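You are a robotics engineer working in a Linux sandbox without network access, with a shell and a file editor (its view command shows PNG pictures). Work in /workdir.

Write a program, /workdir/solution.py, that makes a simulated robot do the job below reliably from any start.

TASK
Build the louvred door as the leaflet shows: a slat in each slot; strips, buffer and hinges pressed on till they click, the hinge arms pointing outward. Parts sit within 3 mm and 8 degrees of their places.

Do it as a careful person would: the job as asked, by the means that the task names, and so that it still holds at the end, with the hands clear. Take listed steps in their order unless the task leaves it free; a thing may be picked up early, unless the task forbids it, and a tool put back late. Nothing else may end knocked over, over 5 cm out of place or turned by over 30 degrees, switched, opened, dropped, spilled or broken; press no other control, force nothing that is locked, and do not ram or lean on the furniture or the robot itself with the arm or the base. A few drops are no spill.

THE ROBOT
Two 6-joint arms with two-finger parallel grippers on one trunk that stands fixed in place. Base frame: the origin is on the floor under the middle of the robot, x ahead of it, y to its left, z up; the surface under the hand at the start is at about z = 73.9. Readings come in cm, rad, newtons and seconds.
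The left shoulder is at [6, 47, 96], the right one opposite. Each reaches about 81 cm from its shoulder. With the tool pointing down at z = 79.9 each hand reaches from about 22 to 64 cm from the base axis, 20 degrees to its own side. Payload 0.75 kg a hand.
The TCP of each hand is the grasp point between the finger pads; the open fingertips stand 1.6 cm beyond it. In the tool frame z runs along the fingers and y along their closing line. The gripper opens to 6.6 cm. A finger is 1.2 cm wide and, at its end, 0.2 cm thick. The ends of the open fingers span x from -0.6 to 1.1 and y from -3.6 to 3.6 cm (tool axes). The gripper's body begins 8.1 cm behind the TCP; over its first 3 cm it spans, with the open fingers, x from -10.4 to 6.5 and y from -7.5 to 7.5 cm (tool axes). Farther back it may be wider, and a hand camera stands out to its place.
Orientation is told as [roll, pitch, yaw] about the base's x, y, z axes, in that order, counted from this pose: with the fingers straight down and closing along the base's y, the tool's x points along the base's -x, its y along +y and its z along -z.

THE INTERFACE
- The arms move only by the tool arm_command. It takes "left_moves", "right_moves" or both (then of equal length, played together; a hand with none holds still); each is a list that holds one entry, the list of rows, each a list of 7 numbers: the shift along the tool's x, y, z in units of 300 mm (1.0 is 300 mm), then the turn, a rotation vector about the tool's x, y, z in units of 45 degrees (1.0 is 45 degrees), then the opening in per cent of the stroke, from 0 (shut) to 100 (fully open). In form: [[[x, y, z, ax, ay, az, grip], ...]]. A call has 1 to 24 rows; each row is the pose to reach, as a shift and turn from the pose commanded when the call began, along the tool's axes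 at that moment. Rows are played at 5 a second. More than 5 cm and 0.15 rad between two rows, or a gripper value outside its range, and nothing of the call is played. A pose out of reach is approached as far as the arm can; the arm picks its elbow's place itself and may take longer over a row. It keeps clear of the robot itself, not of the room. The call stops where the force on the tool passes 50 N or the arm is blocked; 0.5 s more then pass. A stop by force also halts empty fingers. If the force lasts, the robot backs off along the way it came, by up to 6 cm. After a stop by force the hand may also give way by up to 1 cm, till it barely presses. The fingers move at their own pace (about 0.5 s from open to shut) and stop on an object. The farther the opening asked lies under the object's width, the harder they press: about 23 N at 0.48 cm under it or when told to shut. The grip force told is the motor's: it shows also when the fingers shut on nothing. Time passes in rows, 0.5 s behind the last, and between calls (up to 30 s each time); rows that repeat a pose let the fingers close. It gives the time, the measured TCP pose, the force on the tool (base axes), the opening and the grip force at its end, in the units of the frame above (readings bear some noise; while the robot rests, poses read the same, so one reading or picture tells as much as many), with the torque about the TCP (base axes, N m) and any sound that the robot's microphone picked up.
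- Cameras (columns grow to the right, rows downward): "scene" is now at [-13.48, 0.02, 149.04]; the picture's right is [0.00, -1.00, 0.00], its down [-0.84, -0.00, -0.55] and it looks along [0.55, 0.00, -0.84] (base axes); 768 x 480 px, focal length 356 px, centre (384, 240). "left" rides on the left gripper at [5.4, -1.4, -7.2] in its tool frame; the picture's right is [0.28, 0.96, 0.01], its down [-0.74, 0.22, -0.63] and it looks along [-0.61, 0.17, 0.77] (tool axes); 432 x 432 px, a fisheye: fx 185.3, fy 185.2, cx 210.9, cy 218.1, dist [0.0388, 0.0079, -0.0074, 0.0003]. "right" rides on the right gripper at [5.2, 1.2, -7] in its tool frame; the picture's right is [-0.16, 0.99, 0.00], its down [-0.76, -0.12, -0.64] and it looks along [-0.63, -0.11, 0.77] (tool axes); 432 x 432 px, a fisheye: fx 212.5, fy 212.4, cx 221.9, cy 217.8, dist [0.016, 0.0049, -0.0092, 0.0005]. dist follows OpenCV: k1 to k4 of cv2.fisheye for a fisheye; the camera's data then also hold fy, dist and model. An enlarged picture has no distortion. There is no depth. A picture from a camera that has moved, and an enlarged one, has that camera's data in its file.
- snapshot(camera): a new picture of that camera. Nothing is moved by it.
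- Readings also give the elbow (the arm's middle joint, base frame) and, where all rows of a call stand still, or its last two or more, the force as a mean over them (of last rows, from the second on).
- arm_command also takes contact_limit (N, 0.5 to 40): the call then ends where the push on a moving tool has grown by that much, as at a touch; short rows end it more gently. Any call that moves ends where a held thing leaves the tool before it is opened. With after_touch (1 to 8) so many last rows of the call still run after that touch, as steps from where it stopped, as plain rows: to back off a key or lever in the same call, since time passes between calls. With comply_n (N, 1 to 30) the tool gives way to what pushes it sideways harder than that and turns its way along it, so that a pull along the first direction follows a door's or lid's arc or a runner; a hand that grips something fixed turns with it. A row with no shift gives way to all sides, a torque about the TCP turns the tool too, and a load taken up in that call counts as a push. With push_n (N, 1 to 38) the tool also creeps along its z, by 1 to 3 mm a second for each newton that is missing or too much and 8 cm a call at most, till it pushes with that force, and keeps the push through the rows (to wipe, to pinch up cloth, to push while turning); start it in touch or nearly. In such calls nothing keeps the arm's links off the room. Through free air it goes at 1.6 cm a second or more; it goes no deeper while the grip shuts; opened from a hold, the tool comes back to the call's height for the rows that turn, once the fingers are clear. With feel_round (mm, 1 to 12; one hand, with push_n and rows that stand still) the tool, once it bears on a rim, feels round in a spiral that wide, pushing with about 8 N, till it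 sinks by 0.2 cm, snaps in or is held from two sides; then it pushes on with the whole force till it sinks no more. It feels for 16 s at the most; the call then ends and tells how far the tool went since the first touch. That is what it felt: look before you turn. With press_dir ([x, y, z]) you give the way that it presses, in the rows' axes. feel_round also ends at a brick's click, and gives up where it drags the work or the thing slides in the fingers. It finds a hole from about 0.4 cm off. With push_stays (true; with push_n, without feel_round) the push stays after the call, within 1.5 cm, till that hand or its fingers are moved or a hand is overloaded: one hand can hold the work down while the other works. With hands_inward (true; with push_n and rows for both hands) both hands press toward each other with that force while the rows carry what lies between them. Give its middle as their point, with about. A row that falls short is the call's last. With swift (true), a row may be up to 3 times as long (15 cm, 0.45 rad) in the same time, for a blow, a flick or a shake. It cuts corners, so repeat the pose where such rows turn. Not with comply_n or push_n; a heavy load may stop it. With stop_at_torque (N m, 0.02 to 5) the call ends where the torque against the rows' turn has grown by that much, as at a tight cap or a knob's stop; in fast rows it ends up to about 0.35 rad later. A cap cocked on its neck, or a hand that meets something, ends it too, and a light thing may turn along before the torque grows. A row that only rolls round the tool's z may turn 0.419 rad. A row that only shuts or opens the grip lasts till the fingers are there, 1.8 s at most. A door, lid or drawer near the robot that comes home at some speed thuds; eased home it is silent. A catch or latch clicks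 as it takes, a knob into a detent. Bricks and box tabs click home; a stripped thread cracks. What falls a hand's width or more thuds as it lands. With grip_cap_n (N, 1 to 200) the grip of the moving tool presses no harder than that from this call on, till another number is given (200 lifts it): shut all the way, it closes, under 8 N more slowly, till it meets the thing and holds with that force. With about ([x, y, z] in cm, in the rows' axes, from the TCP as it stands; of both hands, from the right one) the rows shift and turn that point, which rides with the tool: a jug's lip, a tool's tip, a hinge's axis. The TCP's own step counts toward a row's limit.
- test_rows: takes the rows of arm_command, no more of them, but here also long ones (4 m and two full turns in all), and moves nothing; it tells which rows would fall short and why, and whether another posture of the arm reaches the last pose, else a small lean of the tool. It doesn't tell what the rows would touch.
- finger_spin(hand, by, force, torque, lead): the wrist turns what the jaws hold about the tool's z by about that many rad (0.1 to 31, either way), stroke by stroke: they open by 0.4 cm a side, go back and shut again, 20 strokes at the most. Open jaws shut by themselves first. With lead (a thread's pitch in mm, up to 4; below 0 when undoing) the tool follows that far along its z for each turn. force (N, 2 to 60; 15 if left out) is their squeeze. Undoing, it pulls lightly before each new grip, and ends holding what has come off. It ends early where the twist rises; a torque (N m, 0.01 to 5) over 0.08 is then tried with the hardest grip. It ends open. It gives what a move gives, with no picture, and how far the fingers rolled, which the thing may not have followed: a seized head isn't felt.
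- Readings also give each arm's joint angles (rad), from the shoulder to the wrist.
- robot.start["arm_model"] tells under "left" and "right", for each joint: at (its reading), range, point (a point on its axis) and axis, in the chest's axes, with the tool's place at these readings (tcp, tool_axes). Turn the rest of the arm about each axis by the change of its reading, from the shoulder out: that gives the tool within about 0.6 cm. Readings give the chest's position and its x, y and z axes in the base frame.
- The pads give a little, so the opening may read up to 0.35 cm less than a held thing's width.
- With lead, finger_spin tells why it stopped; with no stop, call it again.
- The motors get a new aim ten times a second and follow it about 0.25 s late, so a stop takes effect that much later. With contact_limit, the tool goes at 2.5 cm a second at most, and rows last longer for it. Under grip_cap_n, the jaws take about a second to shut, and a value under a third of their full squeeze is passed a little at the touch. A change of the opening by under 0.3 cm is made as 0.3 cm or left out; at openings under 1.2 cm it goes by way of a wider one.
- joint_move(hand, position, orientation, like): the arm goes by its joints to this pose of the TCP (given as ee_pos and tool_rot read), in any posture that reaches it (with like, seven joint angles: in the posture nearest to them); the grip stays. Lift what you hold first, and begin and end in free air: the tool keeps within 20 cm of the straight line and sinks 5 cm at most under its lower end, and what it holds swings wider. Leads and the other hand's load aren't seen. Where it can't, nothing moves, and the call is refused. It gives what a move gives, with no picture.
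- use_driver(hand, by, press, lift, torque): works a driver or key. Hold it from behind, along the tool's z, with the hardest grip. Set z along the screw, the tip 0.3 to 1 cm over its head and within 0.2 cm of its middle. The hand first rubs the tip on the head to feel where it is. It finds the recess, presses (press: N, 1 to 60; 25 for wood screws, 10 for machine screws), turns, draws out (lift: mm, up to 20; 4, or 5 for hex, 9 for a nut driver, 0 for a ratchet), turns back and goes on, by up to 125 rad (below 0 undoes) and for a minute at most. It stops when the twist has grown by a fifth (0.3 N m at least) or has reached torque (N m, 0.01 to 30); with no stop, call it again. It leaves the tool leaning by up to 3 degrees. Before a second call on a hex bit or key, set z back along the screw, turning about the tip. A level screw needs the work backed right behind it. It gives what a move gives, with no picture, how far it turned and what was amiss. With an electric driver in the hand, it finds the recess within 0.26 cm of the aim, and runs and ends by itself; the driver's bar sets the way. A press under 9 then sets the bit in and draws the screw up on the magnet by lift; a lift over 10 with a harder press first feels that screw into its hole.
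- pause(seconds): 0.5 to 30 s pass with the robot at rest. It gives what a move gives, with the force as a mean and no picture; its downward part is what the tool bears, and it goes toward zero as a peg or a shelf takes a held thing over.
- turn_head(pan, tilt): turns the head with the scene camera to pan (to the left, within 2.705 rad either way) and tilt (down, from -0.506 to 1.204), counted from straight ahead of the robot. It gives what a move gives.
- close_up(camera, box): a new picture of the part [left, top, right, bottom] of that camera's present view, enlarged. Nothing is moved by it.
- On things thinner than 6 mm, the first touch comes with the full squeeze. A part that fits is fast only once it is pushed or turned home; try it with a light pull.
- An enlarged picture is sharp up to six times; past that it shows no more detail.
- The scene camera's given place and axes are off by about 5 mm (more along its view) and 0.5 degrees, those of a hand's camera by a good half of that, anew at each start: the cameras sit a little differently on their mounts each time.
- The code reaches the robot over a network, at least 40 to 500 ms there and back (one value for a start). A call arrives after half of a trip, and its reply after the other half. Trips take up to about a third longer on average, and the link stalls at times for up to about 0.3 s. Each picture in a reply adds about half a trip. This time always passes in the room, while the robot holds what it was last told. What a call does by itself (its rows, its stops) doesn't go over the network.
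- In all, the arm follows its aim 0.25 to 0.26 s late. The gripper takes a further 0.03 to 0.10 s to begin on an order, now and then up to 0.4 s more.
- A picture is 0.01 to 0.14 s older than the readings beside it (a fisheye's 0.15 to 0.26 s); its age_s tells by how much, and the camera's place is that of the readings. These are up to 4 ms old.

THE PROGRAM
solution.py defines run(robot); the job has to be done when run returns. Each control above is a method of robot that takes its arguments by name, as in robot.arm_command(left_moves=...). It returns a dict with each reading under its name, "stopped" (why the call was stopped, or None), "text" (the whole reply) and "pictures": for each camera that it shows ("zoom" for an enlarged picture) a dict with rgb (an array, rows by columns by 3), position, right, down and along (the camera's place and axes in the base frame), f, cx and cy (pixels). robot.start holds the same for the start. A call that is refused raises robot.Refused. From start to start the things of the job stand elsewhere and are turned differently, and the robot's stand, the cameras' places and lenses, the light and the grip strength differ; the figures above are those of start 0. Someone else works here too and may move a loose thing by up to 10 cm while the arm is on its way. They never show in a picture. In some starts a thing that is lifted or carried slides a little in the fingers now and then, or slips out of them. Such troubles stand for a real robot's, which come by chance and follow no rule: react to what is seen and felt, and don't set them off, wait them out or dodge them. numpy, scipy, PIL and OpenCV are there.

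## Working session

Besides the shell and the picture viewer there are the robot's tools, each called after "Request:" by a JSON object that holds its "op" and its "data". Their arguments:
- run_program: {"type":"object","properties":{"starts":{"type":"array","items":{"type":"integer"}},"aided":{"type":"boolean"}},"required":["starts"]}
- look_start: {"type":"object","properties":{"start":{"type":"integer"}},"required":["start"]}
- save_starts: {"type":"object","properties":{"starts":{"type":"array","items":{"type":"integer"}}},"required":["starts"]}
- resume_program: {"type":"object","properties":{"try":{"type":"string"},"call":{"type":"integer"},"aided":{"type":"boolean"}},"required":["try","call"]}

Start 0 reads:
clock: 0.0
left_ee_pos: [32.46, 13.85, 104.05]
left_tool_rot: [0.012, 0.01, -0.002]
left_contact_force: [0.0, -1.1, -0.2]
left_moment: [0.03, -0.05, -0.01]
left_width: 6.6
left_finger_force: 0.0
left_joint angles: [0.897, 0.234, 0.0, 1.33, 0.002, 1.593, 0.894]
left_elbow: [14.0, 37.01, 123.79]
right_ee_pos: [31.74, -15.38, 103.28]
right_tool_rot: [-0.014, 0.011, 0.003]
right_contact_force: [0.9, -0.9, -0.1]
right_moment: [-0.03, -0.03, -0.02]
right_width: 6.6
right_finger_force: 0.0
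right_joint angles: [0.887, 0.178, 0.0, 1.435, 0.0, 1.546, 0.883]
right_elbow: [13.0, -38.4, 124.52]
chest position: [0.0, 0.03, 96.01]
chest axes: [[1.0, 0.0, 0.0], [0.0, 1.0, 0.0], [0.0, 0.0, 1.0]]
head pan, tilt: [0.003, 0.991]
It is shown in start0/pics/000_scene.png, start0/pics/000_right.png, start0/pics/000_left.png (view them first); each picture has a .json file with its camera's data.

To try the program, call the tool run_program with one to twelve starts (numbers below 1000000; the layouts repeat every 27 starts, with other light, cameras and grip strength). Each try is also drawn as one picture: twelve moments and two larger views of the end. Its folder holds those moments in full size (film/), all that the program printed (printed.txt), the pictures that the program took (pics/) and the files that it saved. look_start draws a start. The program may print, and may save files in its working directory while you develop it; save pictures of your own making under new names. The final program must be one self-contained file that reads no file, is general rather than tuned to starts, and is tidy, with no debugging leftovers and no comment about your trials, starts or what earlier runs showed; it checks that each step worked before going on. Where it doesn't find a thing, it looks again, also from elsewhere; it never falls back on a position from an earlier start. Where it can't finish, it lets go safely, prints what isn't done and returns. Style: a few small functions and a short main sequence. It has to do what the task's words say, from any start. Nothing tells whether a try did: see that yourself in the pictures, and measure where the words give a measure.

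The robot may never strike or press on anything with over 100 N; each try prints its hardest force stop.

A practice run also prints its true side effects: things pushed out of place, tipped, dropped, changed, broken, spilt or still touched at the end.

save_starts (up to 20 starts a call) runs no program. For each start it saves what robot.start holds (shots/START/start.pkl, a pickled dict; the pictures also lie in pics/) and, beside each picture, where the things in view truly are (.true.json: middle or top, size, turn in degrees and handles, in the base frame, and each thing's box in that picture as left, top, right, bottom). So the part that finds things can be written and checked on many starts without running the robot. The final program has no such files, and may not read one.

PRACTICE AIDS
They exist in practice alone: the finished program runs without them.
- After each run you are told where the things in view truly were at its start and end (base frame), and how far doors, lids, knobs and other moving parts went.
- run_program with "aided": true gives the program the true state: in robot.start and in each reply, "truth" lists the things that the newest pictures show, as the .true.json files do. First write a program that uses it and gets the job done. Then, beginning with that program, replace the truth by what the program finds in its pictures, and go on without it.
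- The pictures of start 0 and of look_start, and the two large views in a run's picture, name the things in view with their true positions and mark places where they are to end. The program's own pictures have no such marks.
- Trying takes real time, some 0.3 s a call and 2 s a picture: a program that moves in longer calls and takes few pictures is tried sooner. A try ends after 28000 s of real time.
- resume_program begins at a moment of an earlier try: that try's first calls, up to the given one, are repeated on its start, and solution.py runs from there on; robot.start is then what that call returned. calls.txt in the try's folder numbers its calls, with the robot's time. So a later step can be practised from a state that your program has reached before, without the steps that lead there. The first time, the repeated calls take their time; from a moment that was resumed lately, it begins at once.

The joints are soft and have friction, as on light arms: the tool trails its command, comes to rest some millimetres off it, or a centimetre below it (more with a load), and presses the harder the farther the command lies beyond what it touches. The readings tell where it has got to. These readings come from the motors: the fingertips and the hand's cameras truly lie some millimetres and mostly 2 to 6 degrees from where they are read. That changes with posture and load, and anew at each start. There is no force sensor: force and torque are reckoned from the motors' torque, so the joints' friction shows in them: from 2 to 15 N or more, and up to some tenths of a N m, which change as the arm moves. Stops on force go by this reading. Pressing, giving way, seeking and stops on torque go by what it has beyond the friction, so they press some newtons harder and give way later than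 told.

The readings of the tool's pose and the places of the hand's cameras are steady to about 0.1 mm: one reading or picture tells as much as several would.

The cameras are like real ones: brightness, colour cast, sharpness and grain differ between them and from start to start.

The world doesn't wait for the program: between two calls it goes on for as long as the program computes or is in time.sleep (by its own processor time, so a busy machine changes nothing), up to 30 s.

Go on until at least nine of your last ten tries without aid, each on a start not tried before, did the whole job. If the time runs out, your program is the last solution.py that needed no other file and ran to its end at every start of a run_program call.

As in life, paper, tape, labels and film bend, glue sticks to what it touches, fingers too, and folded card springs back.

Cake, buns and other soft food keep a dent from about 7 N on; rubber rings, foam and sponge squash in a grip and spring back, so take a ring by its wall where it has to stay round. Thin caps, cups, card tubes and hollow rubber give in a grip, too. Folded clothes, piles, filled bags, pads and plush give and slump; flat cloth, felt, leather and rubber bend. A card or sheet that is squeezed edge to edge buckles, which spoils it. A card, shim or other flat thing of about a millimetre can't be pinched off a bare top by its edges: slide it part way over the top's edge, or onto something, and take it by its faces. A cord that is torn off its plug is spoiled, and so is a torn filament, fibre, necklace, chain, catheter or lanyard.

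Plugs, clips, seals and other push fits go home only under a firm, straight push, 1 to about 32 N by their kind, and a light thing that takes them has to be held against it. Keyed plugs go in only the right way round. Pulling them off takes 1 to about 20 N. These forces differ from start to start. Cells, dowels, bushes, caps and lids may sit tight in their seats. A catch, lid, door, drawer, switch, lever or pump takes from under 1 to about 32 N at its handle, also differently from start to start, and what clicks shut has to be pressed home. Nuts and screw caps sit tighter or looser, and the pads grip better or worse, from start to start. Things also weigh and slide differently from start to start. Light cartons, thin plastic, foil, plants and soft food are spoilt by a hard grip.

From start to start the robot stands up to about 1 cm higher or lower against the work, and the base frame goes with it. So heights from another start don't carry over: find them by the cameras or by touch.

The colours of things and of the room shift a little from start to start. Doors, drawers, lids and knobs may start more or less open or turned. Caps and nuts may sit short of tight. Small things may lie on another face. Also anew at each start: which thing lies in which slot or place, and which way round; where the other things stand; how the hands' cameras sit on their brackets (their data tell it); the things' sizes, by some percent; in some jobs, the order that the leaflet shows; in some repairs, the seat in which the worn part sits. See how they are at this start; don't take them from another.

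```bash
cd /workdir; ls -laR . | head -50; cat start0/pics/*.json
```

```text
.:
total 16
drwxr-xr-x  4 agent agent 4096 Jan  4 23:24 .
drwxr-xr-x 22 root  root  4096 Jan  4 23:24 ..
drwxr-xr-x  2 agent agent 4096 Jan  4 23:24 pics
drwxr-xr-x  3 agent agent 4096 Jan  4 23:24 start0

./pics:
total 8
drwxr-xr-x 2 agent agent 4096 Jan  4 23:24 .
drwxr-xr-x 4 agent agent 4096 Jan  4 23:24 ..

./start0:
total 12
drwxr-xr-x 3 agent agent 4096 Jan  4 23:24 .
drwxr-xr-x 4 agent agent 4096 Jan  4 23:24 ..
drwxr-xr-x 2 agent agent 4096 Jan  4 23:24 pics

./start0/pics:
total 1140
drwxr-xr-x 2 agent agent   4096 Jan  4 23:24 .
drwxr-xr-x 3 agent agent   4096 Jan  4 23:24 ..
-rw-r--r-- 1 agent agent    271 Jan  1  1970 000_left.json
-rw-r--r-- 1 agent agent 253402 Jan  1  1970 000_left.png
-rw-r--r-- 1 agent agent    273 Jan  1  1970 000_right.json
-rw-r--r-- 1 agent agent 310723 Jan  1  1970 000_right.png
-rw-r--r-- 1 agent agent    191 Jan  1  1970 000_scene.json
-rw-r--r-- 1 agent agent 577777 Jan  1  1970 000_scene.png
{"position": [27.1, 12.22, 111.43], "right": [-0.2769, 0.9609, 0.0081], "down": [0.7493, 0.2105, 0.6279], "along": [0.6016, 0.1799, -0.7782], "f": 185.3, "cx": 210.9, "cy": 218.1, "fy": 185.2, "dist": [0.0388, 0.0079, -0.0074, 0.0003], "model": "fisheye", "age_s": 0.198}{"position": [26.64, -14.01, 110.34], "right": [0.1585, 0.9871, -0.0186], "down": [0.7682, -0.1115, 0.6304], "along": [0.6203, -0.1143, -0.776], "f": 212.5, "cx": 221.9, "cy": 217.8, "fy": 212.4, "dist": [0.016, 0.0049, -0.0092, 0.0005], "model": "fisheye", "age_s": 0.241}{"position": [-13.48, 0.02, 149.04], "right": [0.0036, -1.0, 0.0], "down": [-0.8367, -0.003, -0.5477], "along": [0.5477, 0.002, -0.8367], "f": 355.7, "cx": 384.0, "cy": 240.0, "age_s": 0.053}
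```

View /workdir/start0/pics/000_scene.png

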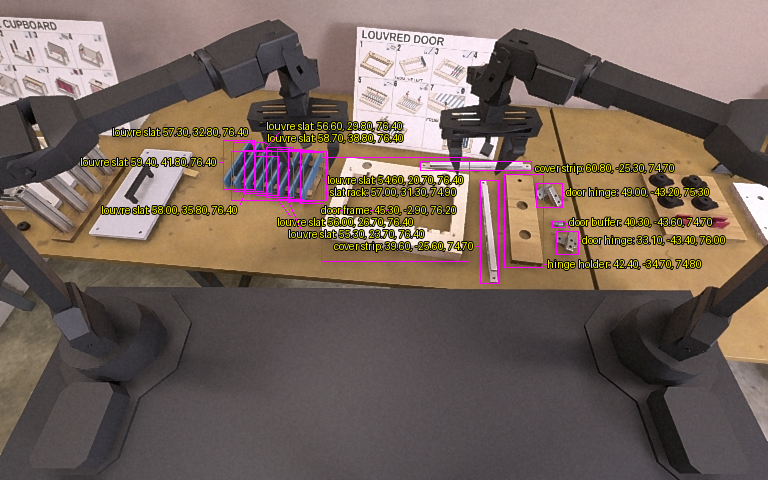

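View /workdir/start0/pics/000_right.png

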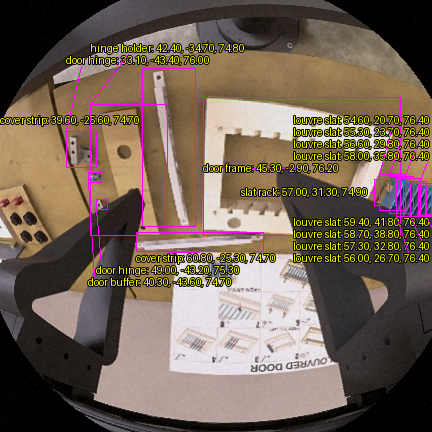

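View /workdir/start0/pics/000_left.png

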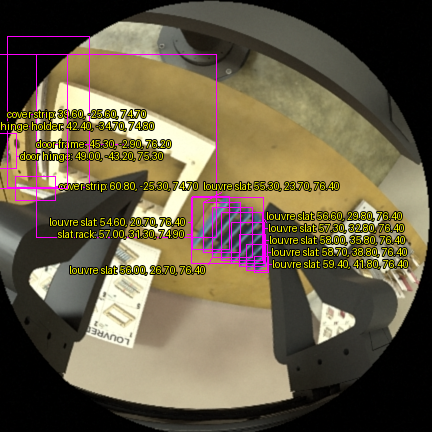

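Request:
{"op": "save_starts", "data": {"starts": [0,1,2,3,4,5,6,7,8,9,10,11,12,13,14,15,16,17,18,19]}}

```text
shots/0: start.pkl, pics/000_scene.true.json, pics/000_right.true.json, pics/000_left.true.json
shots/1: start.pkl, pics/000_scene.true.json, pics/000_right.true.json, pics/000_left.true.json
shots/2: start.pkl, pics/000_scene.true.json, pics/000_right.true.json, pics/000_left.true.json
shots/3: start.pkl, pics/000_scene.true.json, pics/000_right.true.json, pics/000_left.true.json
shots/4: start.pkl, pics/000_scene.true.json, pics/000_right.true.json, pics/000_left.true.json
shots/5: start.pkl, pics/000_scene.true.json, pics/000_right.true.json, pics/000_left.true.json
shots/6: start.pkl, pics/000_scene.true.json, pics/000_right.true.json, pics/000_left.true.json
shots/7: start.pkl, pics/000_scene.true.json, pics/000_right.true.json, pics/000_left.true.json
shots/8: start.pkl, pics/000_scene.true.json, pics/000_right.true.json, pics/000_left.true.json
shots/9: start.pkl, pics/000_scene.true.json, pics/000_right.true.json, pics/000_left.true.json
shots/10: start.pkl, pics/000_scene.true.json, pics/000_right.true.json, pics/000_left.true.json
shots/11: start.pkl, pics/000_scene.true.json, pics/000_right.true.json, pics/000_left.true.json
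shots/12: start.pkl, pics/000_scene.true.json, pics/000_right.true.json, pics/000_left.true.json
shots/13: start.pkl, pics/000_scene.true.json, pics/000_right.true.json, pics/000_left.true.json
shots/14: start.pkl, pics/000_scene.true.json, pics/000_right.true.json, pics/000_left.true.json
shots/15: start.pkl, pics/000_scene.true.json, pics/000_right.true.json, pics/000_left.true.json
shots/16: start.pkl, pics/000_scene.true.json, pics/000_right.true.json, pics/000_left.true.json
shots/17: start.pkl, pics/000_scene.true.json, pics/000_right.true.json, pics/000_left.true.json
shots/18: start.pkl, pics/000_scene.true.json, pics/000_right.true.json, pics/000_left.true.json
shots/19: start.pkl, pics/000_scene.true.json, pics/000_right.true.json, pics/000_left.true.json
```

```bash
cd /workdir; ls -R shots | head -40; cat shots/0/pics/*scene*.true.json; nproc; free -g; python3 -V; pip list 2>/dev/null
```

```text
shots:
0
1
10
11
12
13
14
15
16
17
18
19
2
3
4
5
6
7
8
9

shots/0:
pics
start.pkl

shots/0/pics:
000_left.json
000_left.png
000_left.true.json
000_right.json
000_right.png
000_right.true.json
000_scene.json
000_scene.png
000_scene.true.json

shots/1:
pics
start.pkl
{"time_s": 0.0, "things": [{"name": "door frame", "centre": [45.3, -2.9, 76.2], "size": [34.1, 25.4, 4.5], "yaw": -101.0, "tilt": 0, "foot_top_z": [73.9, 78.4], "box": [321, 157, 469, 261]}, {"name": "louvre slat", "centre": [59.4, 41.8, 76.4], "size": [3.3, 16.3, 0.6], "yaw": 0.0, "tilt": 90, "foot_top_z": [74.7, 78.0], "box": [223, 140, 254, 189]}, {"name": "louvre slat", "centre": [58.7, 38.8, 76.4], "size": [3.3, 16.3, 0.6], "yaw": 0.0, "tilt": 90, "foot_top_z": [74.7, 78.0], "box": [233, 142, 263, 191]}, {"name": "louvre slat", "centre": [58.0, 35.8, 76.4], "size": [3.3, 16.3, 0.6], "yaw": 0.0, "tilt":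 90, "foot_top_z": [74.7, 78.0], "box": [244, 150, 271, 193]}, {"name": "louvre slat", "centre": [57.3, 32.8, 76.4], "size": [3.3, 16.3, 0.6], "yaw": 0.0, "tilt": 90, "foot_top_z": [74.7, 78.0], "box": [255, 156, 278, 195]}, {"name": "louvre slat", "centre": [56.6, 29.8, 76.4], "size": [3.3, 16.3, 0.6], "yaw": 0.0, "tilt": 90, "foot_top_z": [74.7, 78.0], "box": [266, 147, 293, 197]}, {"name": "louvre slat", "centre": [56.0, 26.7, 76.4], "size": [3.3, 16.3, 0.6], "yaw": 0.0, "tilt": 90, "foot_top_z": [74.7, 78.0], "box": [277, 149, 303, 199]}, {"name": "louvre slat", "centre": [55.3, 23.7, 76.4], "size": [3.3, 16.3, 0.6], "yaw": 0.0, "tilt": 90, "foot_top_z": [74.7, 78.0], "box": [288, 150, 313, 201]}, {"name": "louvre slat", "centre": [54.6, 20.7, 76.4], "size": [3.3, 16.3, 0.6], "yaw": 0.0, "tilt": 90, "foot_top_z": [74.7, 78.0], "box": [300, 152, 323, 203]}, {"name": "cover strip", "centre": [39.6, -25.6, 74.7], "size": [31.6, 1.7, 1.7], "yaw": -4.0, "tilt": 0, "foot_top_z": [73.9, 75.6], "box": [480, 180, 498, 283]}, {"name": "cover strip", "centre": [60.8, -25.3, 74.7], "size": [31.6, 1.7, 1.7], "yaw": -90.0, "tilt": 0, "foot_top_z": [73.9, 75.6], "box": [420, 161, 531, 170]}, {"name": "door hinge", "centre": [49.0, -43.2, 75.3], "size": [5.0, 6.1, 4.2], "yaw": 126.0, "tilt": 38, "foot_top_z": [71.5, 79.1], "box": [536, 183, 562, 207]}, {"name": "door hinge", "centre": [33.1, -43.4, 76.0], "size": [5.0, 6.1, 4.2], "yaw": 67.0, "tilt": 0, "foot_top_z": [73.9, 78.1], "box": [556, 231, 578, 254]}, {"name": "door buffer", "centre": [40.3, -43.6, 74.7], "size": [1.7, 1.7, 3.0], "yaw": -177.0, "tilt": 91, "foot_top_z": [73.7, 75.7], "box": [552, 221, 565, 227]}, {"name": "hinge holder", "centre": [42.4, -34.7, 74.8], "size": [7.2, 27.9, 1.8], "yaw": -97.0, "tilt": 0, "foot_top_z":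 [73.9, 75.7], "box": [504, 174, 543, 267]}, {"name": "slat rack", "centre": [57.0, 31.3, 74.9], "size": [25.2, 12.4, 2.1], "yaw": -103.0, "tilt": 0, "foot_top_z": [73.9, 76.0], "box": [231, 151, 326, 200]}]}2
               total        used        free      shared  buff/cache   available
Mem:               3           0           3           0           0           3
Swap:              0           0           0
Python 3.13.15
```

```bash
cd /workdir; python3 -c "
import pickle,numpy as np,scipy,cv2,PIL
print(np.__version__,scipy.__version__,cv2.__version__,PIL.__version__)
s=pickle.load(open('shots/0/start.pkl','rb'))
for k,v in s.items():
    if k=='pictures':
        for c,p in v.items(): print(c,{a:(b if a!='rgb' else b.shape) for a,b in p.items()})
    else: print(k,':',v)
"
python3 -c "
import json
for i in range(20):
    t=json.load(open(f'/workdir/shots/{i}/pics/000_scene.true.json'))['things']
    print('---',i, 'slats',sum(x['name']=='louvre slat' for x in t))
    first=True
    for x in t:
        if x['name']=='louvre slat':
            if not first: continue
            first=False
        print('  ',x['name'],x['centre'],x['size'],x['yaw'],x['tilt'],x['foot_top_z'],{k:v for k,v in x.items() if k not in ('name','centre','size','yaw','tilt','foot_top_z','box')})
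"
```

```text
2.3.5 1.16.1 4.12.0 12.3.0
stopped : None
text : clock: 0.0
left_ee_pos: [32.46, 13.85, 104.05]
left_tool_rot: [0.012, 0.01, -0.002]
left_contact_force: [0.0, -1.1, -0.2]
left_moment: [0.03, -0.05, -0.01]
left_width: 6.6
left_finger_force: 0.0
left_joint angles: [0.897, 0.234, 0.0, 1.33, 0.002, 1.593, 0.894]
left_elbow: [14.0, 37.01, 123.79]
right_ee_pos: [31.74, -15.38, 103.28]
right_tool_rot: [-0.014, 0.011, 0.003]
right_contact_force: [0.9, -0.9, -0.1]
right_moment: [-0.03, -0.03, -0.02]
right_width: 6.6
right_finger_force: 0.0
right_joint angles: [0.887, 0.178, 0.0, 1.435, 0.0, 1.546, 0.883]
right_elbow: [13.0, -38.4, 124.52]
chest position: [0.0, 0.03, 96.01]
chest axes: [[1.0, 0.0, 0.0], [0.0, 1.0, 0.0], [0.0, 0.0, 1.0]]
head pan, tilt: [0.003, 0.991]
clock : 0.0
left_ee_pos : [32.46, 13.85, 104.05]
left_tool_rot : [0.012, 0.01, -0.002]
left_contact_force : [0.0, -1.1, -0.2]
left_moment : [0.03, -0.05, -0.01]
left_width : 6.6
left_finger_force : 0.0
left_joint angles : [0.897, 0.234, 0.0, 1.33, 0.002, 1.593, 0.894]
left_elbow : [14.0, 37.01, 123.79]
right_ee_pos : [31.74, -15.38, 103.28]
right_tool_rot : [-0.014, 0.011, 0.003]
right_contact_force : [0.9, -0.9, -0.1]
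right_moment : [-0.03, -0.03, -0.02]
right_width : 6.6
right_finger_force : 0.0
right_joint angles : [0.887, 0.178, 0.0, 1.435, 0.0, 1.546, 0.883]
right_elbow : [13.0, -38.4, 124.52]
chest position : [0.0, 0.03, 96.01]
chest axes : [[1.0, 0.0, 0.0], [0.0, 1.0, 0.0], [0.0, 0.0, 1.0]]
head pan, tilt : [0.003, 0.991]
scene {'position': array([-1.3480e+01,  2.0000e-02,  1.4904e+02]), 'right': array([ 0.0036, -1.    ,  0.    ]), 'down': array([-0.8367, -0.003 , -0.5477]), 'along': array([ 0.5477,  0.002 , -0.8367]), 'f': 355.7, 'cx': 384.0, 'cy': 240.0, 'age_s': 0.053, 'rgb': (480, 768, 3)}
right {'position': array([ 26.64, -14.01, 110.34]), 'right': array([ 0.1585,  0.9871, -0.0186]), 'down': array([ 0.7682, -0.1115,  0.6304]), 'along': array([ 0.6203, -0.1143, -0.776 ]), 'f': 212.5, 'cx': 221.9, 'cy': 217.8, 'fy': 212.4, 'dist': array([ 0.016 ,  0.0049, -0.0092,  0.0005]), 'model': 'fisheye', 'age_s': 0.241, 'rgb': (432, 432, 3)}
left {'position': array([ 27.1 ,  12.22, 111.43]), 'right': array([-0.2769,  0.9609,  0.0081]), 'down': array([0.7493, 0.2105, 0.6279]), 'along': array([ 0.6016,  0.1799, -0.7782]), 'f': 185.3, 'cx': 210.9, 'cy': 218.1, 'fy': 185.2, 'dist': array([ 0.0388,  0.0079, -0.0074,  0.0003]), 'model': 'fisheye', 'age_s': 0.198, 'rgb': (432, 432, 3)}
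arm_model : {'left': {'at': [0.8964, 0.2337, 0.0, 1.32977, 0.0014, 1.59418, 0.89308], 'range': [[-3.05433, 3.05433], [-1.81514, 1.22173], [0.0, 0.0], [0.03491, 3.10669], [-3.05433, 3.05433], [-1.8326, 2.19911], [-3.05433, 3.05433]], 'point': [[6.0, 47.0, -4.8], [6.0, 47.0, 0.0], [6.0, 47.0, 0.0], [13.96, 37.05, 27.81], [26.44, 21.43, 27.95], [32.69, 13.62, 28.03], [32.57, 13.74, 17.56]], 'axis': [[0.0, 0.0, -1.0], [0.781, 0.6245, 0.0], [0.0, 0.0, 0.0], [0.781, 0.6245, 0.0], [-0.6245, 0.781, -0.0075], [0.7811, 0.6245, -0.0015], [0.0111, -0.0116, 0.9999]], 'slides': [False, False, False, False, False, False, False], 'tcp': [32.47, 13.85, 8.06], 'tool_axes': [[-0.9999, 0.0024, 0.0104], [0.0025, 0.9999, 0.0116], [-0.0103, 0.0116, -0.9999]]}, 'right': {'at': [0.8875, 0.17715, 0.0, 1.43518, 0.0, 1.54636, 0.88244], 'range': [[-3.05433, 3.05433], [-1.81514, 1.22173], [0.0, 0.0], [0.03491, 3.10669], [-3.05433, 3.05433], [-1.8326, 2.19911], [-3.05433, 3.05433]], 'point': [[6.0, -47.0, -4.81], [6.0, -47.0, 0.0], [6.0, -47.0, 0.0], [13.04, -38.35, 28.48], [25.66, -22.86, 27.65], [31.96, -15.11, 27.24], [31.85, -15.25, 16.76]], 'axis': [[0.0, 0.0, 1.0], [-0.7755, 0.6314, 0.0], [0.0, 0.0, 0.0], [-0.7755, 0.6314, 0.0], [0.6308, 0.7748, -0.0415], [-0.7755, 0.6314, 0.0], [-0.0108, -0.0133, -0.9999]], 'slides': [False, False, False, False, False, False, False], 'tcp': [31.76, -15.37, 7.26], 'tool_axes': [[-0.9999, -0.0042, 0.01], [-0.0043, 0.9999, -0.0132], [-0.01, -0.0133, -0.9999]]}}
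--- 0 slats 8
   door frame [45.3, -2.9, 76.2] [34.1, 25.4, 4.5] -101.0 0 [73.9, 78.4] {}
   louvre slat [59.4, 41.8, 76.4] [3.3, 16.3, 0.6] 0.0 90 [74.7, 78.0] {}
   cover strip [39.6, -25.6, 74.7] [31.6, 1.7, 1.7] -4.0 0 [73.9, 75.6] {}
   cover strip [60.8, -25.3, 74.7] [31.6, 1.7, 1.7] -90.0 0 [73.9, 75.6] {}
   door hinge [49.0, -43.2, 75.3] [5.0, 6.1, 4.2] 126.0 38 [71.5, 79.1] {}
   door hinge [33.1, -43.4, 76.0] [5.0, 6.1, 4.2] 67.0 0 [73.9, 78.1] {}
   door buffer [40.3, -43.6, 74.7] [1.7, 1.7, 3.0] -177.0 91 [73.7, 75.7] {}
   hinge holder [42.4, -34.7, 74.8] [7.2, 27.9, 1.8] -97.0 0 [73.9, 75.7] {}
   slat rack [57.0, 31.3, 74.9] [25.2, 12.4, 2.1] -103.0 0 [73.9, 76.0] {}
--- 1 slats 8
   door frame [39.7, 12.3, 76.3] [32.6, 24.3, 4.3] 0.0 0 [74.1, 78.5] {}
   louvre slat [37.9, 53.0, 76.5] [3.2, 15.6, 0.6] 100.0 90 [74.9, 78.1] {}
   cover strip [43.2, -12.5, 74.9] [30.2, 1.6, 1.6] 0.0 0 [74.1, 75.7] {}
   cover strip [41.2, -34.8, 74.9] [30.2, 1.6, 1.6] -178.0 0 [74.1, 75.7] {}
   door hinge [70.3, -20.5, 76.2] [4.7, 5.8, 4.0] -125.0 0 [74.1, 78.2] {}
   door hinge [50.4, -5.0, 75.5] [4.7, 5.8, 4.0] -58.0 38 [71.8, 79.2] {}
   door buffer [35.3, -3.2, 74.9] [1.6, 1.6, 2.9] 112.0 91 [74.0, 75.8] {}
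   slat rack [39.7, 42.8, 75.1] [24.1, 11.8, 2.0] -80.0 0 [74.1, 76.1] {}
   hinge holder [40.9, -28.7, 75.0] [6.9, 26.6, 1.7] -87.0 0 [74.1, 75.8] {}
--- 2 slats 8
   door frame [44.5, -3.1, 77.3] [35.3, 26.3, 4.7] -87.0 0 [74.9, 79.6] {}
   louvre slat [31.9, 42.9, 77.5] [3.4, 16.9, 0.6] 122.0 90 [75.8, 79.2] {}
   cover strip [47.5, -26.1, 75.8] [32.7, 1.7, 1.7] 0.0 0 [74.9, 76.6] {}
   cover strip [45.9, -45.7, 75.8] [32.7, 1.7, 1.7] -1.0 0 [74.9, 76.6] {}
   door hinge [69.5, -34.6, 77.1] [5.1, 6.3, 4.4] -86.0 0 [74.9, 79.3] {}
   door hinge [51.2, -31.3, 76.4] [5.1, 6.3, 4.4] -94.0 42 [72.1, 80.8] {}
   door buffer [33.8, -30.8, 75.7] [1.7, 1.7, 3.1] 35.0 91 [74.7, 76.8] {}
   slat rack [37.9, 33.3, 76.0] [26.1, 12.8, 2.1] -58.0 0 [74.9, 77.0] {}
   hinge holder [46.8, -37.3, 75.8] [7.5, 28.9, 1.8] -86.0 0 [74.9, 76.7] {}
--- 3 slats 8
   door frame [38.6, 0.6, 77.0] [30.9, 23.0, 4.1] -16.0 0 [74.9, 79.1] {}
   louvre slat [36.1, 35.6, 77.2] [3.0, 14.8, 0.6] 81.0 90 [75.7, 78.7] {}
   cover strip [32.3, -19.9, 75.7] [28.6, 1.5, 1.5] -10.0 0 [74.9, 76.4] {}
   cover strip [32.1, -27.4, 75.7] [28.6, 1.5, 1.5] -21.0 0 [74.9, 76.4] {}
   door hinge [39.4, -45.4, 76.9] [4.5, 5.5, 3.8] -50.0 0 [74.9, 78.8] {}
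   door hinge [49.0, -40.9, 76.9] [4.5, 5.5, 3.8] -166.0 0 [74.9, 78.8] {}
   door buffer [35.4, -15.2, 75.7] [1.5, 1.5, 2.7] -98.0 91 [74.8, 76.6] {}
   hinge holder [29.0, -37.2, 75.7] [6.5, 25.3, 1.6] -99.0 0 [74.9, 76.5] {}
   slat rack [40.5, 26.8, 75.9] [22.8, 11.2, 1.9] -63.0 0 [74.9, 76.8] {}
--- 4 slats 8
   door frame [41.4, -1.5, 77.1] [32.0, 23.8, 4.3] 7.0 0 [75.0, 79.2] {}
   louvre slat [23.5, 42.1, 77.3] [3.1, 15.3, 0.6] 101.0 90 [75.7, 78.8] {}
   cover strip [43.3, -21.1, 75.7] [29.6, 1.5, 1.5] 12.0 0 [75.0, 76.5] {}
   cover strip [45.1, -28.9, 75.7] [29.6, 1.5, 1.5] -172.0 0 [75.0, 76.5] {}
   door hinge [64.9, -23.2, 76.9] [4.6, 5.7, 4.0] -87.0 0 [75.0, 78.9] {}
   door hinge [40.2, -46.4, 76.9] [4.6, 5.7, 4.0] 109.0 0 [75.0, 78.9] {}
   door buffer [67.9, -38.5, 75.7] [1.5, 1.5, 2.8] -17.0 91 [74.7, 76.8] {}
   hinge holder [46.8, -36.2, 75.8] [6.8, 26.2, 1.6] -79.0 0 [75.0, 76.6] {}
   slat rack [30.3, 34.6, 75.9] [23.6, 11.6, 1.9] -48.0 0 [75.0, 76.9] {}
--- 5 slats 8
   door frame [41.3, 8.8, 76.3] [31.1, 23.2, 4.1] -175.0 0 [74.2, 78.4] {}
   louvre slat [45.5, 56.3, 76.5] [3.0, 14.9, 0.6] 105.0 90 [75.0, 78.0] {}
   cover strip [53.9, -9.9, 75.0] [28.8, 1.5, 1.5] -174.0 0 [74.2, 75.7] {}
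   cover strip [49.8, -14.9, 75.0] [28.8, 1.5, 1.5] 4.0 0 [74.2, 75.7] {}
   door hinge [49.2, -23.1, 76.7] [4.5, 5.6, 3.9] -86.0 0 [74.8, 78.7] {}
   door hinge [51.0, -31.9, 76.2] [4.5, 5.6, 3.9] 137.0 0 [74.2, 78.1] {}
   door buffer [66.8, -22.8, 75.0] [1.5, 1.5, 2.7] 30.0 91 [74.1, 75.9] {}
   slat rack [48.1, 46.7, 75.2] [23.0, 11.3, 1.9] -75.0 0 [74.2, 76.1] {}
   hinge holder [44.9, -23.4, 75.0] [6.6, 25.4, 1.6] -86.0 0 [74.2, 75.8] {}
--- 6 slats 8
   door frame [38.4, -6.8, 76.6] [34.9, 26.0, 4.6] -80.0 0 [74.3, 79.0] {}
   louvre slat [37.8, 40.9, 76.8] [3.4, 16.7, 0.6] 101.0 90 [75.2, 78.5] {}
   cover strip [50.4, -27.2, 75.2] [32.3, 1.7, 1.7] 10.0 0 [74.3, 76.0] {}
   cover strip [50.6, -48.6, 75.2] [32.3, 1.7, 1.7] 11.0 0 [74.3, 76.0] {}
   door hinge [64.9, -35.8, 75.8] [5.1, 6.2, 4.3] 2.0 42 [71.5, 80.1] {}
   door hinge [66.8, -29.3, 76.5] [5.1, 6.2, 4.3] 77.0 0 [74.3, 78.6] {}
   door buffer [53.3, -32.9, 75.1] [1.7, 1.7, 3.1] -57.0 91 [74.1, 76.1] {}
   hinge holder [48.7, -41.7, 75.2] [7.4, 28.5, 1.8] -78.0 0 [74.3, 76.1] {}
   slat rack [39.9, 30.0, 75.4] [25.8, 12.7, 2.1] -79.0 0 [74.3, 76.4] {}
--- 7 slats 8
   door frame [38.5, 1.7, 76.7] [31.0, 23.1, 4.1] -101.0 0 [74.6, 78.8] {}
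   louvre slat [53.5, 44.4, 76.9] [3.0, 14.9, 0.6] -178.0 90 [75.4, 78.4] {}
   cover strip [53.5, -16.5, 75.4] [28.8, 1.5, 1.5] -88.0 0 [74.6, 76.1] {}
   cover strip [36.9, -20.3, 75.4] [28.8, 1.5, 1.5] 13.0 0 [74.6, 76.1] {}
   door hinge [30.1, -46.8, 76.5] [4.5, 5.5, 3.9] 150.0 0 [74.6, 78.5] {}
   door hinge [39.7, -44.7, 76.5] [4.5, 5.5, 3.9] -59.0 0 [74.6, 78.5] {}
   door buffer [22.6, -30.3, 75.4] [1.5, 1.5, 2.7] 90.0 91 [74.5, 76.2] {}
   hinge holder [37.1, -31.7, 75.4] [6.6, 25.4, 1.6] -62.0 0 [74.6, 76.2] {}
--- 8 slats 8
   door frame [41.6, -1.0, 76.3] [30.8, 23.0, 4.1] -91.0 0 [74.2, 78.3] {}
   louvre slat [54.0, 43.2, 76.5] [3.0, 14.8, 0.6] -164.0 90 [75.0, 78.0] {}
   cover strip [60.2, -19.3, 75.0] [28.6, 1.5, 1.5] -87.0 0 [74.2, 75.7] {}
   cover strip [42.0, -28.6, 75.0] [28.6, 1.5, 1.5] 178.0 0 [74.2, 75.7] {}
   door hinge [47.6, -42.4, 76.1] [4.5, 5.5, 3.8] 36.0 0 [74.2, 78.1] {}
   door hinge [42.7, -43.2, 75.6] [4.5, 5.5, 3.8] -81.0 42 [71.7, 79.4] {}
   door buffer [52.0, -24.7, 75.0] [1.5, 1.5, 2.7] -150.0 91 [73.9, 76.0] {}
   hinge holder [44.3, -37.9, 75.0] [6.5, 25.2, 1.6] -90.0 0 [74.2, 75.8] {}
   slat rack [56.6, 33.7, 75.2] [22.8, 11.2, 1.9] -75.0 0 [74.2, 76.1] {}
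--- 9 slats 8
   door frame [47.0, -8.0, 76.9] [34.6, 25.8, 4.6] -92.0 0 [74.6, 79.2] {}
   louvre slat [52.6, 39.2, 77.1] [3.4, 16.5, 0.6] 114.0 90 [75.4, 78.8] {}
   cover strip [48.4, -31.1, 75.4] [32.0, 1.7, 1.7] 6.0 0 [74.6, 76.3] {}
   cover strip [55.1, -35.9, 75.4] [32.0, 1.7, 1.7] 2.0 0 [74.6, 76.3] {}
   door hinge [60.7, -51.4, 76.0] [5.0, 6.2, 4.3] -88.0 38 [72.1, 79.9] {}
   door hinge [39.6, -52.2, 76.7] [5.0, 6.2, 4.3] 19.0 0 [74.6, 78.9] {}
   door buffer [48.8, -53.2, 75.4] [1.7, 1.7, 3.0] -118.0 91 [74.4, 76.4] {}
   slat rack [49.4, 28.7, 75.6] [25.6, 12.6, 2.1] -107.0 0 [74.6, 76.7] {}
   hinge holder [49.0, -44.2, 75.5] [7.3, 28.3, 1.8] -92.0 0 [74.6, 76.4] {}
--- 10 slats 8
   door frame [42.2, 2.1, 76.5] [34.4, 25.7, 4.6] -88.0 0 [74.2, 78.8] {}
   louvre slat [36.7, 46.5, 76.7] [3.3, 16.5, 0.6] 167.0 90 [75.0, 78.3] {}
   cover strip [49.7, -22.8, 75.0] [31.9, 1.7, 1.7] -177.0 0 [74.2, 75.8] {}
   cover strip [47.9, -28.3, 75.0] [31.9, 1.7, 1.7] 10.0 0 [74.2, 75.8] {}
   door hinge [66.8, -39.1, 76.3] [5.0, 6.2, 4.3] -117.0 0 [74.2, 78.5] {}
   door hinge [27.9, -23.5, 76.3] [5.0, 6.2, 4.3] 104.0 0 [74.2, 78.5] {}
   door buffer [59.0, -3.7, 75.0] [1.7, 1.7, 3.0] -95.0 91 [74.0, 76.0] {}
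   slat rack [35.5, 35.5, 75.2] [25.4, 12.5, 2.1] -103.0 0 [74.2, 76.3] {}
   hinge holder [44.0, -39.3, 77.8] [7.3, 28.2, 1.8] 102.0 90 [74.2, 81.5] {}
--- 11 slats 8
   door frame [40.0, 1.6, 75.6] [33.0, 24.6, 4.4] -93.0 0 [73.4, 77.8] {}
   louvre slat [43.0, 47.3, 75.8] [3.2, 15.8, 0.6] 67.0 90 [74.2, 77.4] {}
   cover strip [44.7, -19.3, 74.2] [30.6, 1.6, 1.6] 2.0 0 [73.4, 75.0] {}
   cover strip [51.7, -24.4, 74.2] [30.6, 1.6, 1.6] -176.0 0 [73.4, 75.0] {}
   door hinge [37.5, -38.5, 75.4] [4.8, 5.9, 4.1] -63.0 0 [73.4, 77.5] {}
   door hinge [63.3, -35.1, 75.4] [4.8, 5.9, 4.1] -147.0 0 [73.4, 77.5] {}
   door buffer [24.5, -21.9, 74.2] [1.6, 1.6, 2.9] -125.0 91 [73.2, 75.1] {}
   slat rack [38.9, 37.6, 74.4] [24.4, 12.0, 2.0] -113.0 0 [73.4, 75.4] {}
   hinge holder [39.7, -32.8, 74.2] [7.0, 27.0, 1.7] -90.0 0 [73.4, 75.1] {}
--- 12 slats 8
   door frame [48.0, 3.8, 76.6] [35.0, 26.1, 4.7] 178.0 0 [74.3, 78.9] {}
   louvre slat [48.6, 50.4, 76.8] [3.4, 16.7, 0.6] 97.0 90 [75.1, 78.5] {}
   cover strip [70.3, -20.3, 75.1] [32.4, 1.7, 1.7] 89.0 0 [74.3, 76.0] {}
   cover strip [51.0, -23.4, 75.1] [32.4, 1.7, 1.7] 3.0 0 [74.3, 76.0] {}
   door hinge [34.1, -29.8, 75.8] [5.1, 6.3, 4.3] 5.0 45 [71.4, 80.2] {}
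   door hinge [44.8, -42.6, 76.5] [5.1, 6.3, 4.3] -1.0 0 [74.3, 78.6] {}
   door buffer [54.3, -16.1, 75.1] [1.7, 1.7, 3.1] -109.0 91 [74.1, 76.1] {}
   slat rack [48.5, 39.2, 75.3] [25.9, 12.7, 2.1] -91.0 0 [74.3, 76.4] {}
   hinge holder [52.0, -33.7, 75.2] [7.4, 28.6, 1.8] -83.0 0 [74.3, 76.1] {}
--- 13 slats 8
   door frame [38.7, -9.8, 76.4] [34.2, 25.5, 4.6] -87.0 0 [74.1, 78.6] {}
   louvre slat [31.3, 36.5, 76.6] [3.3, 16.4, 0.6] 101.0 90 [74.9, 78.2] {}
   cover strip [39.7, -32.3, 74.9] [31.7, 1.7, 1.7] 10.0 0 [74.1, 75.7] {}
   cover strip [42.1, -40.1, 74.9] [31.7, 1.7, 1.7] 8.0 0 [74.1, 75.7] {}
   door hinge [49.0, -55.9, 76.2] [5.0, 6.1, 4.2] 4.0 0 [74.1, 78.3] {}
   door hinge [67.9, -34.6, 76.2] [5.0, 6.1, 4.2] -106.0 0 [74.1, 78.3] {}
   door buffer [70.5, -27.2, 74.9] [1.7, 1.7, 3.0] -73.0 91 [73.9, 75.9] {}
   slat rack [33.3, 25.8, 75.1] [25.3, 12.4, 2.1] -79.0 0 [74.1, 76.1] {}
   hinge holder [41.7, -47.6, 75.0] [7.3, 28.0, 1.8] -86.0 0 [74.1, 75.8] {}
--- 14 slats 8
   door frame [40.7, 7.0, 77.1] [34.9, 26.0, 4.7] 174.0 0 [74.7, 79.4] {}
   louvre slat [49.4, 44.6, 77.3] [3.4, 16.7, 0.6] 85.0 90 [75.6, 79.0] {}
   cover strip [62.1, -9.8, 75.6] [32.4, 1.7, 1.7] 85.0 0 [74.7, 76.4] {}
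   cover strip [41.1, -18.7, 75.6] [32.4, 1.7, 1.7] -18.0 0 [74.7, 76.4] {}
   door hinge [60.1, -32.8, 76.9] [5.1, 6.2, 4.3] -94.0 0 [74.7, 79.1] {}
   door hinge [63.7, -42.0, 76.9] [5.1, 6.2, 4.3] -54.0 0 [74.7, 79.1] {}
   door buffer [28.2, -24.3, 75.6] [1.7, 1.7, 3.1] -56.0 91 [74.6, 76.6] {}
   slat rack [48.4, 33.5, 75.8] [25.8, 12.7, 2.1] -95.0 0 [74.7, 76.8] {}
   hinge holder [40.8, -33.9, 75.6] [7.4, 28.6, 1.8] 84.0 180 [74.7, 76.5] {}
--- 15 slats 8
   door frame [43.6, 1.0, 75.2] [31.8, 23.7, 4.2] -172.0 0 [73.1, 77.3] {}
   louvre slat [48.1, 45.5, 75.4] [3.1, 15.2, 0.6] 0.0 90 [73.8, 76.9] {}
   cover strip [43.2, -19.3, 73.8] [29.5, 1.5, 1.5] 5.0 0 [73.1, 74.6] {}
   cover strip [48.7, -26.2, 73.8] [29.5, 1.5, 1.5] 3.0 0 [73.1, 74.6] {}
   door hinge [26.0, -34.8, 74.4] [4.6, 5.7, 4.0] 45.0 38 [70.8, 78.0] {}
   door hinge [41.1, -44.1, 75.0] [4.6, 5.7, 4.0] 121.0 0 [73.1, 77.0] {}
   door buffer [60.4, -35.2, 73.8] [1.5, 1.5, 2.8] -115.0 91 [72.8, 74.9] {}
   slat rack [48.1, 35.3, 74.0] [23.5, 11.6, 1.9] -90.0 0 [73.1, 75.0] {}
   hinge holder [42.9, -33.6, 73.9] [6.8, 26.0, 1.6] -93.0 0 [73.1, 74.7] {}
--- 16 slats 8
   door frame [41.1, 10.6, 75.8] [32.7, 24.4, 4.4] -84.0 0 [73.7, 78.0] {}
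   louvre slat [32.6, 53.8, 76.0] [3.2, 15.6, 0.6] 96.0 90 [74.5, 77.6] {}
   cover strip [47.1, -9.4, 74.5] [30.3, 1.6, 1.6] 7.0 0 [73.7, 75.2] {}
   cover strip [47.3, -16.7, 74.5] [30.3, 1.6, 1.6] 3.0 0 [73.7, 75.2] {}
   door hinge [69.5, -27.9, 75.7] [4.8, 5.8, 4.1] 129.0 0 [73.7, 77.7] {}
   door hinge [36.0, -33.9, 75.0] [4.8, 5.8, 4.1] 113.0 38 [71.3, 78.7] {}
   door buffer [52.1, -34.6, 74.4] [1.6, 1.6, 2.9] 62.0 91 [73.5, 75.4] {}
   slat rack [37.9, 44.9, 74.6] [24.2, 11.9, 2.0] -59.0 0 [73.7, 75.6] {}
   hinge holder [44.1, -25.9, 74.5] [6.9, 26.7, 1.7] 101.0 180 [73.7, 75.3] {}
--- 17 slats 8
   door frame [44.2, 2.8, 75.5] [31.9, 23.8, 4.3] -96.0 0 [73.4, 77.7] {}
   louvre slat [42.3, 47.5, 75.7] [3.1, 15.3, 0.6] 157.0 90 [74.2, 77.3] {}
   cover strip [41.1, -18.5, 74.2] [29.6, 1.5, 1.5] 1.0 0 [73.4, 75.0] {}
   cover strip [39.5, -22.4, 74.2] [29.6, 1.5, 1.5] -178.0 0 [73.4, 75.0] {}
   door hinge [35.5, -40.5, 75.4] [4.6, 5.7, 4.0] -120.0 0 [73.4, 77.4] {}
   door hinge [66.5, -31.3, 75.4] [4.6, 5.7, 4.0] 41.0 0 [73.4, 77.4] {}
   door buffer [57.8, -13.6, 74.3] [1.5, 1.5, 2.8] -163.0 103 [73.1, 75.5] {}
   slat rack [38.7, 38.0, 74.4] [23.6, 11.6, 1.9] -113.0 0 [73.4, 75.3] {}
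   hinge holder [38.4, -31.9, 74.2] [6.8, 26.1, 1.6] -95.0 180 [73.4, 75.1] {}
--- 18 slats 8
   door frame [39.5, -8.0, 75.3] [33.7, 25.1, 4.5] -19.0 0 [73.1, 77.5] {}
   louvre slat [52.3, 31.9, 75.5] [3.3, 16.1, 0.6] 68.0 90 [73.9, 77.1] {}
   cover strip [31.5, -34.1, 73.9] [31.3, 1.6, 1.6] -10.0 0 [73.0, 74.7] {}
   cover strip [35.2, -41.1, 73.9] [31.3, 1.6, 1.6] -9.0 0 [73.0, 74.7] {}
   door hinge [55.1, -50.7, 74.4] [4.9, 6.0, 4.2] 2.0 38 [70.9, 77.9] {}
   door hinge [27.0, -25.9, 74.4] [4.9, 6.0, 4.2] -85.0 38 [70.9, 77.9] {}
   door buffer [38.7, -58.2, 73.9] [1.6, 1.6, 3.0] -171.0 91 [72.9, 74.8] {}
   hinge holder [31.2, -47.3, 73.9] [7.2, 27.6, 1.7] -100.0 0 [73.0, 74.8] {}
   leaflet [73.7, -9.6, 87.4] [45.4, 20.8, 28.7] -106.0 0 [73.0, 101.8] {}
--- 19 slats 8
   door frame [43.0, -6.7, 75.9] [32.3, 24.1, 4.3] 161.0 0 [73.8, 78.1] {}
   louvre slat [42.8, 35.7, 76.1] [3.1, 15.5, 0.6] 82.0 90 [74.6, 77.7] {}
   cover strip [40.4, -56.1, 74.6] [30.0, 1.6, 1.6] -21.0 0 [73.8, 75.4] {}
   cover strip [50.9, -39.0, 74.6] [30.0, 1.6, 1.6] 177.0 0 [73.8, 75.4] {}
   door hinge [37.6, -45.9, 76.4] [4.7, 5.8, 4.0] -100.0 0 [74.4, 78.4] {}
   door hinge [29.8, -27.5, 75.8] [4.7, 5.8, 4.0] -174.0 0 [73.8, 77.8] {}
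   door buffer [53.9, -30.2, 74.6] [1.6, 1.6, 2.8] -106.0 91 [73.6, 75.5] {}
   slat rack [38.7, 26.3, 74.8] [23.9, 11.7, 2.0] -114.0 0 [73.8, 75.7] {}
   hinge holder [33.1, -45.1, 74.6] [6.9, 26.4, 1.7] -100.0 0 [73.8, 75.5] {}
```

```bash
cd /workdir; mkdir -p v; python3 -c "
from PIL import Image
for b in range(2):
    W=Image.new('RGB',(1536,1200))
    for k in range(8):
        i=b*8+k
        im=Image.open(f'shots/{i}/pics/000_scene.png').crop((0,0,768,300))
        W.paste(im,((k%2)*768,(k//2)*300))
    W.save(f'v/m{b}.png')
"
```

```text
(no output)
```

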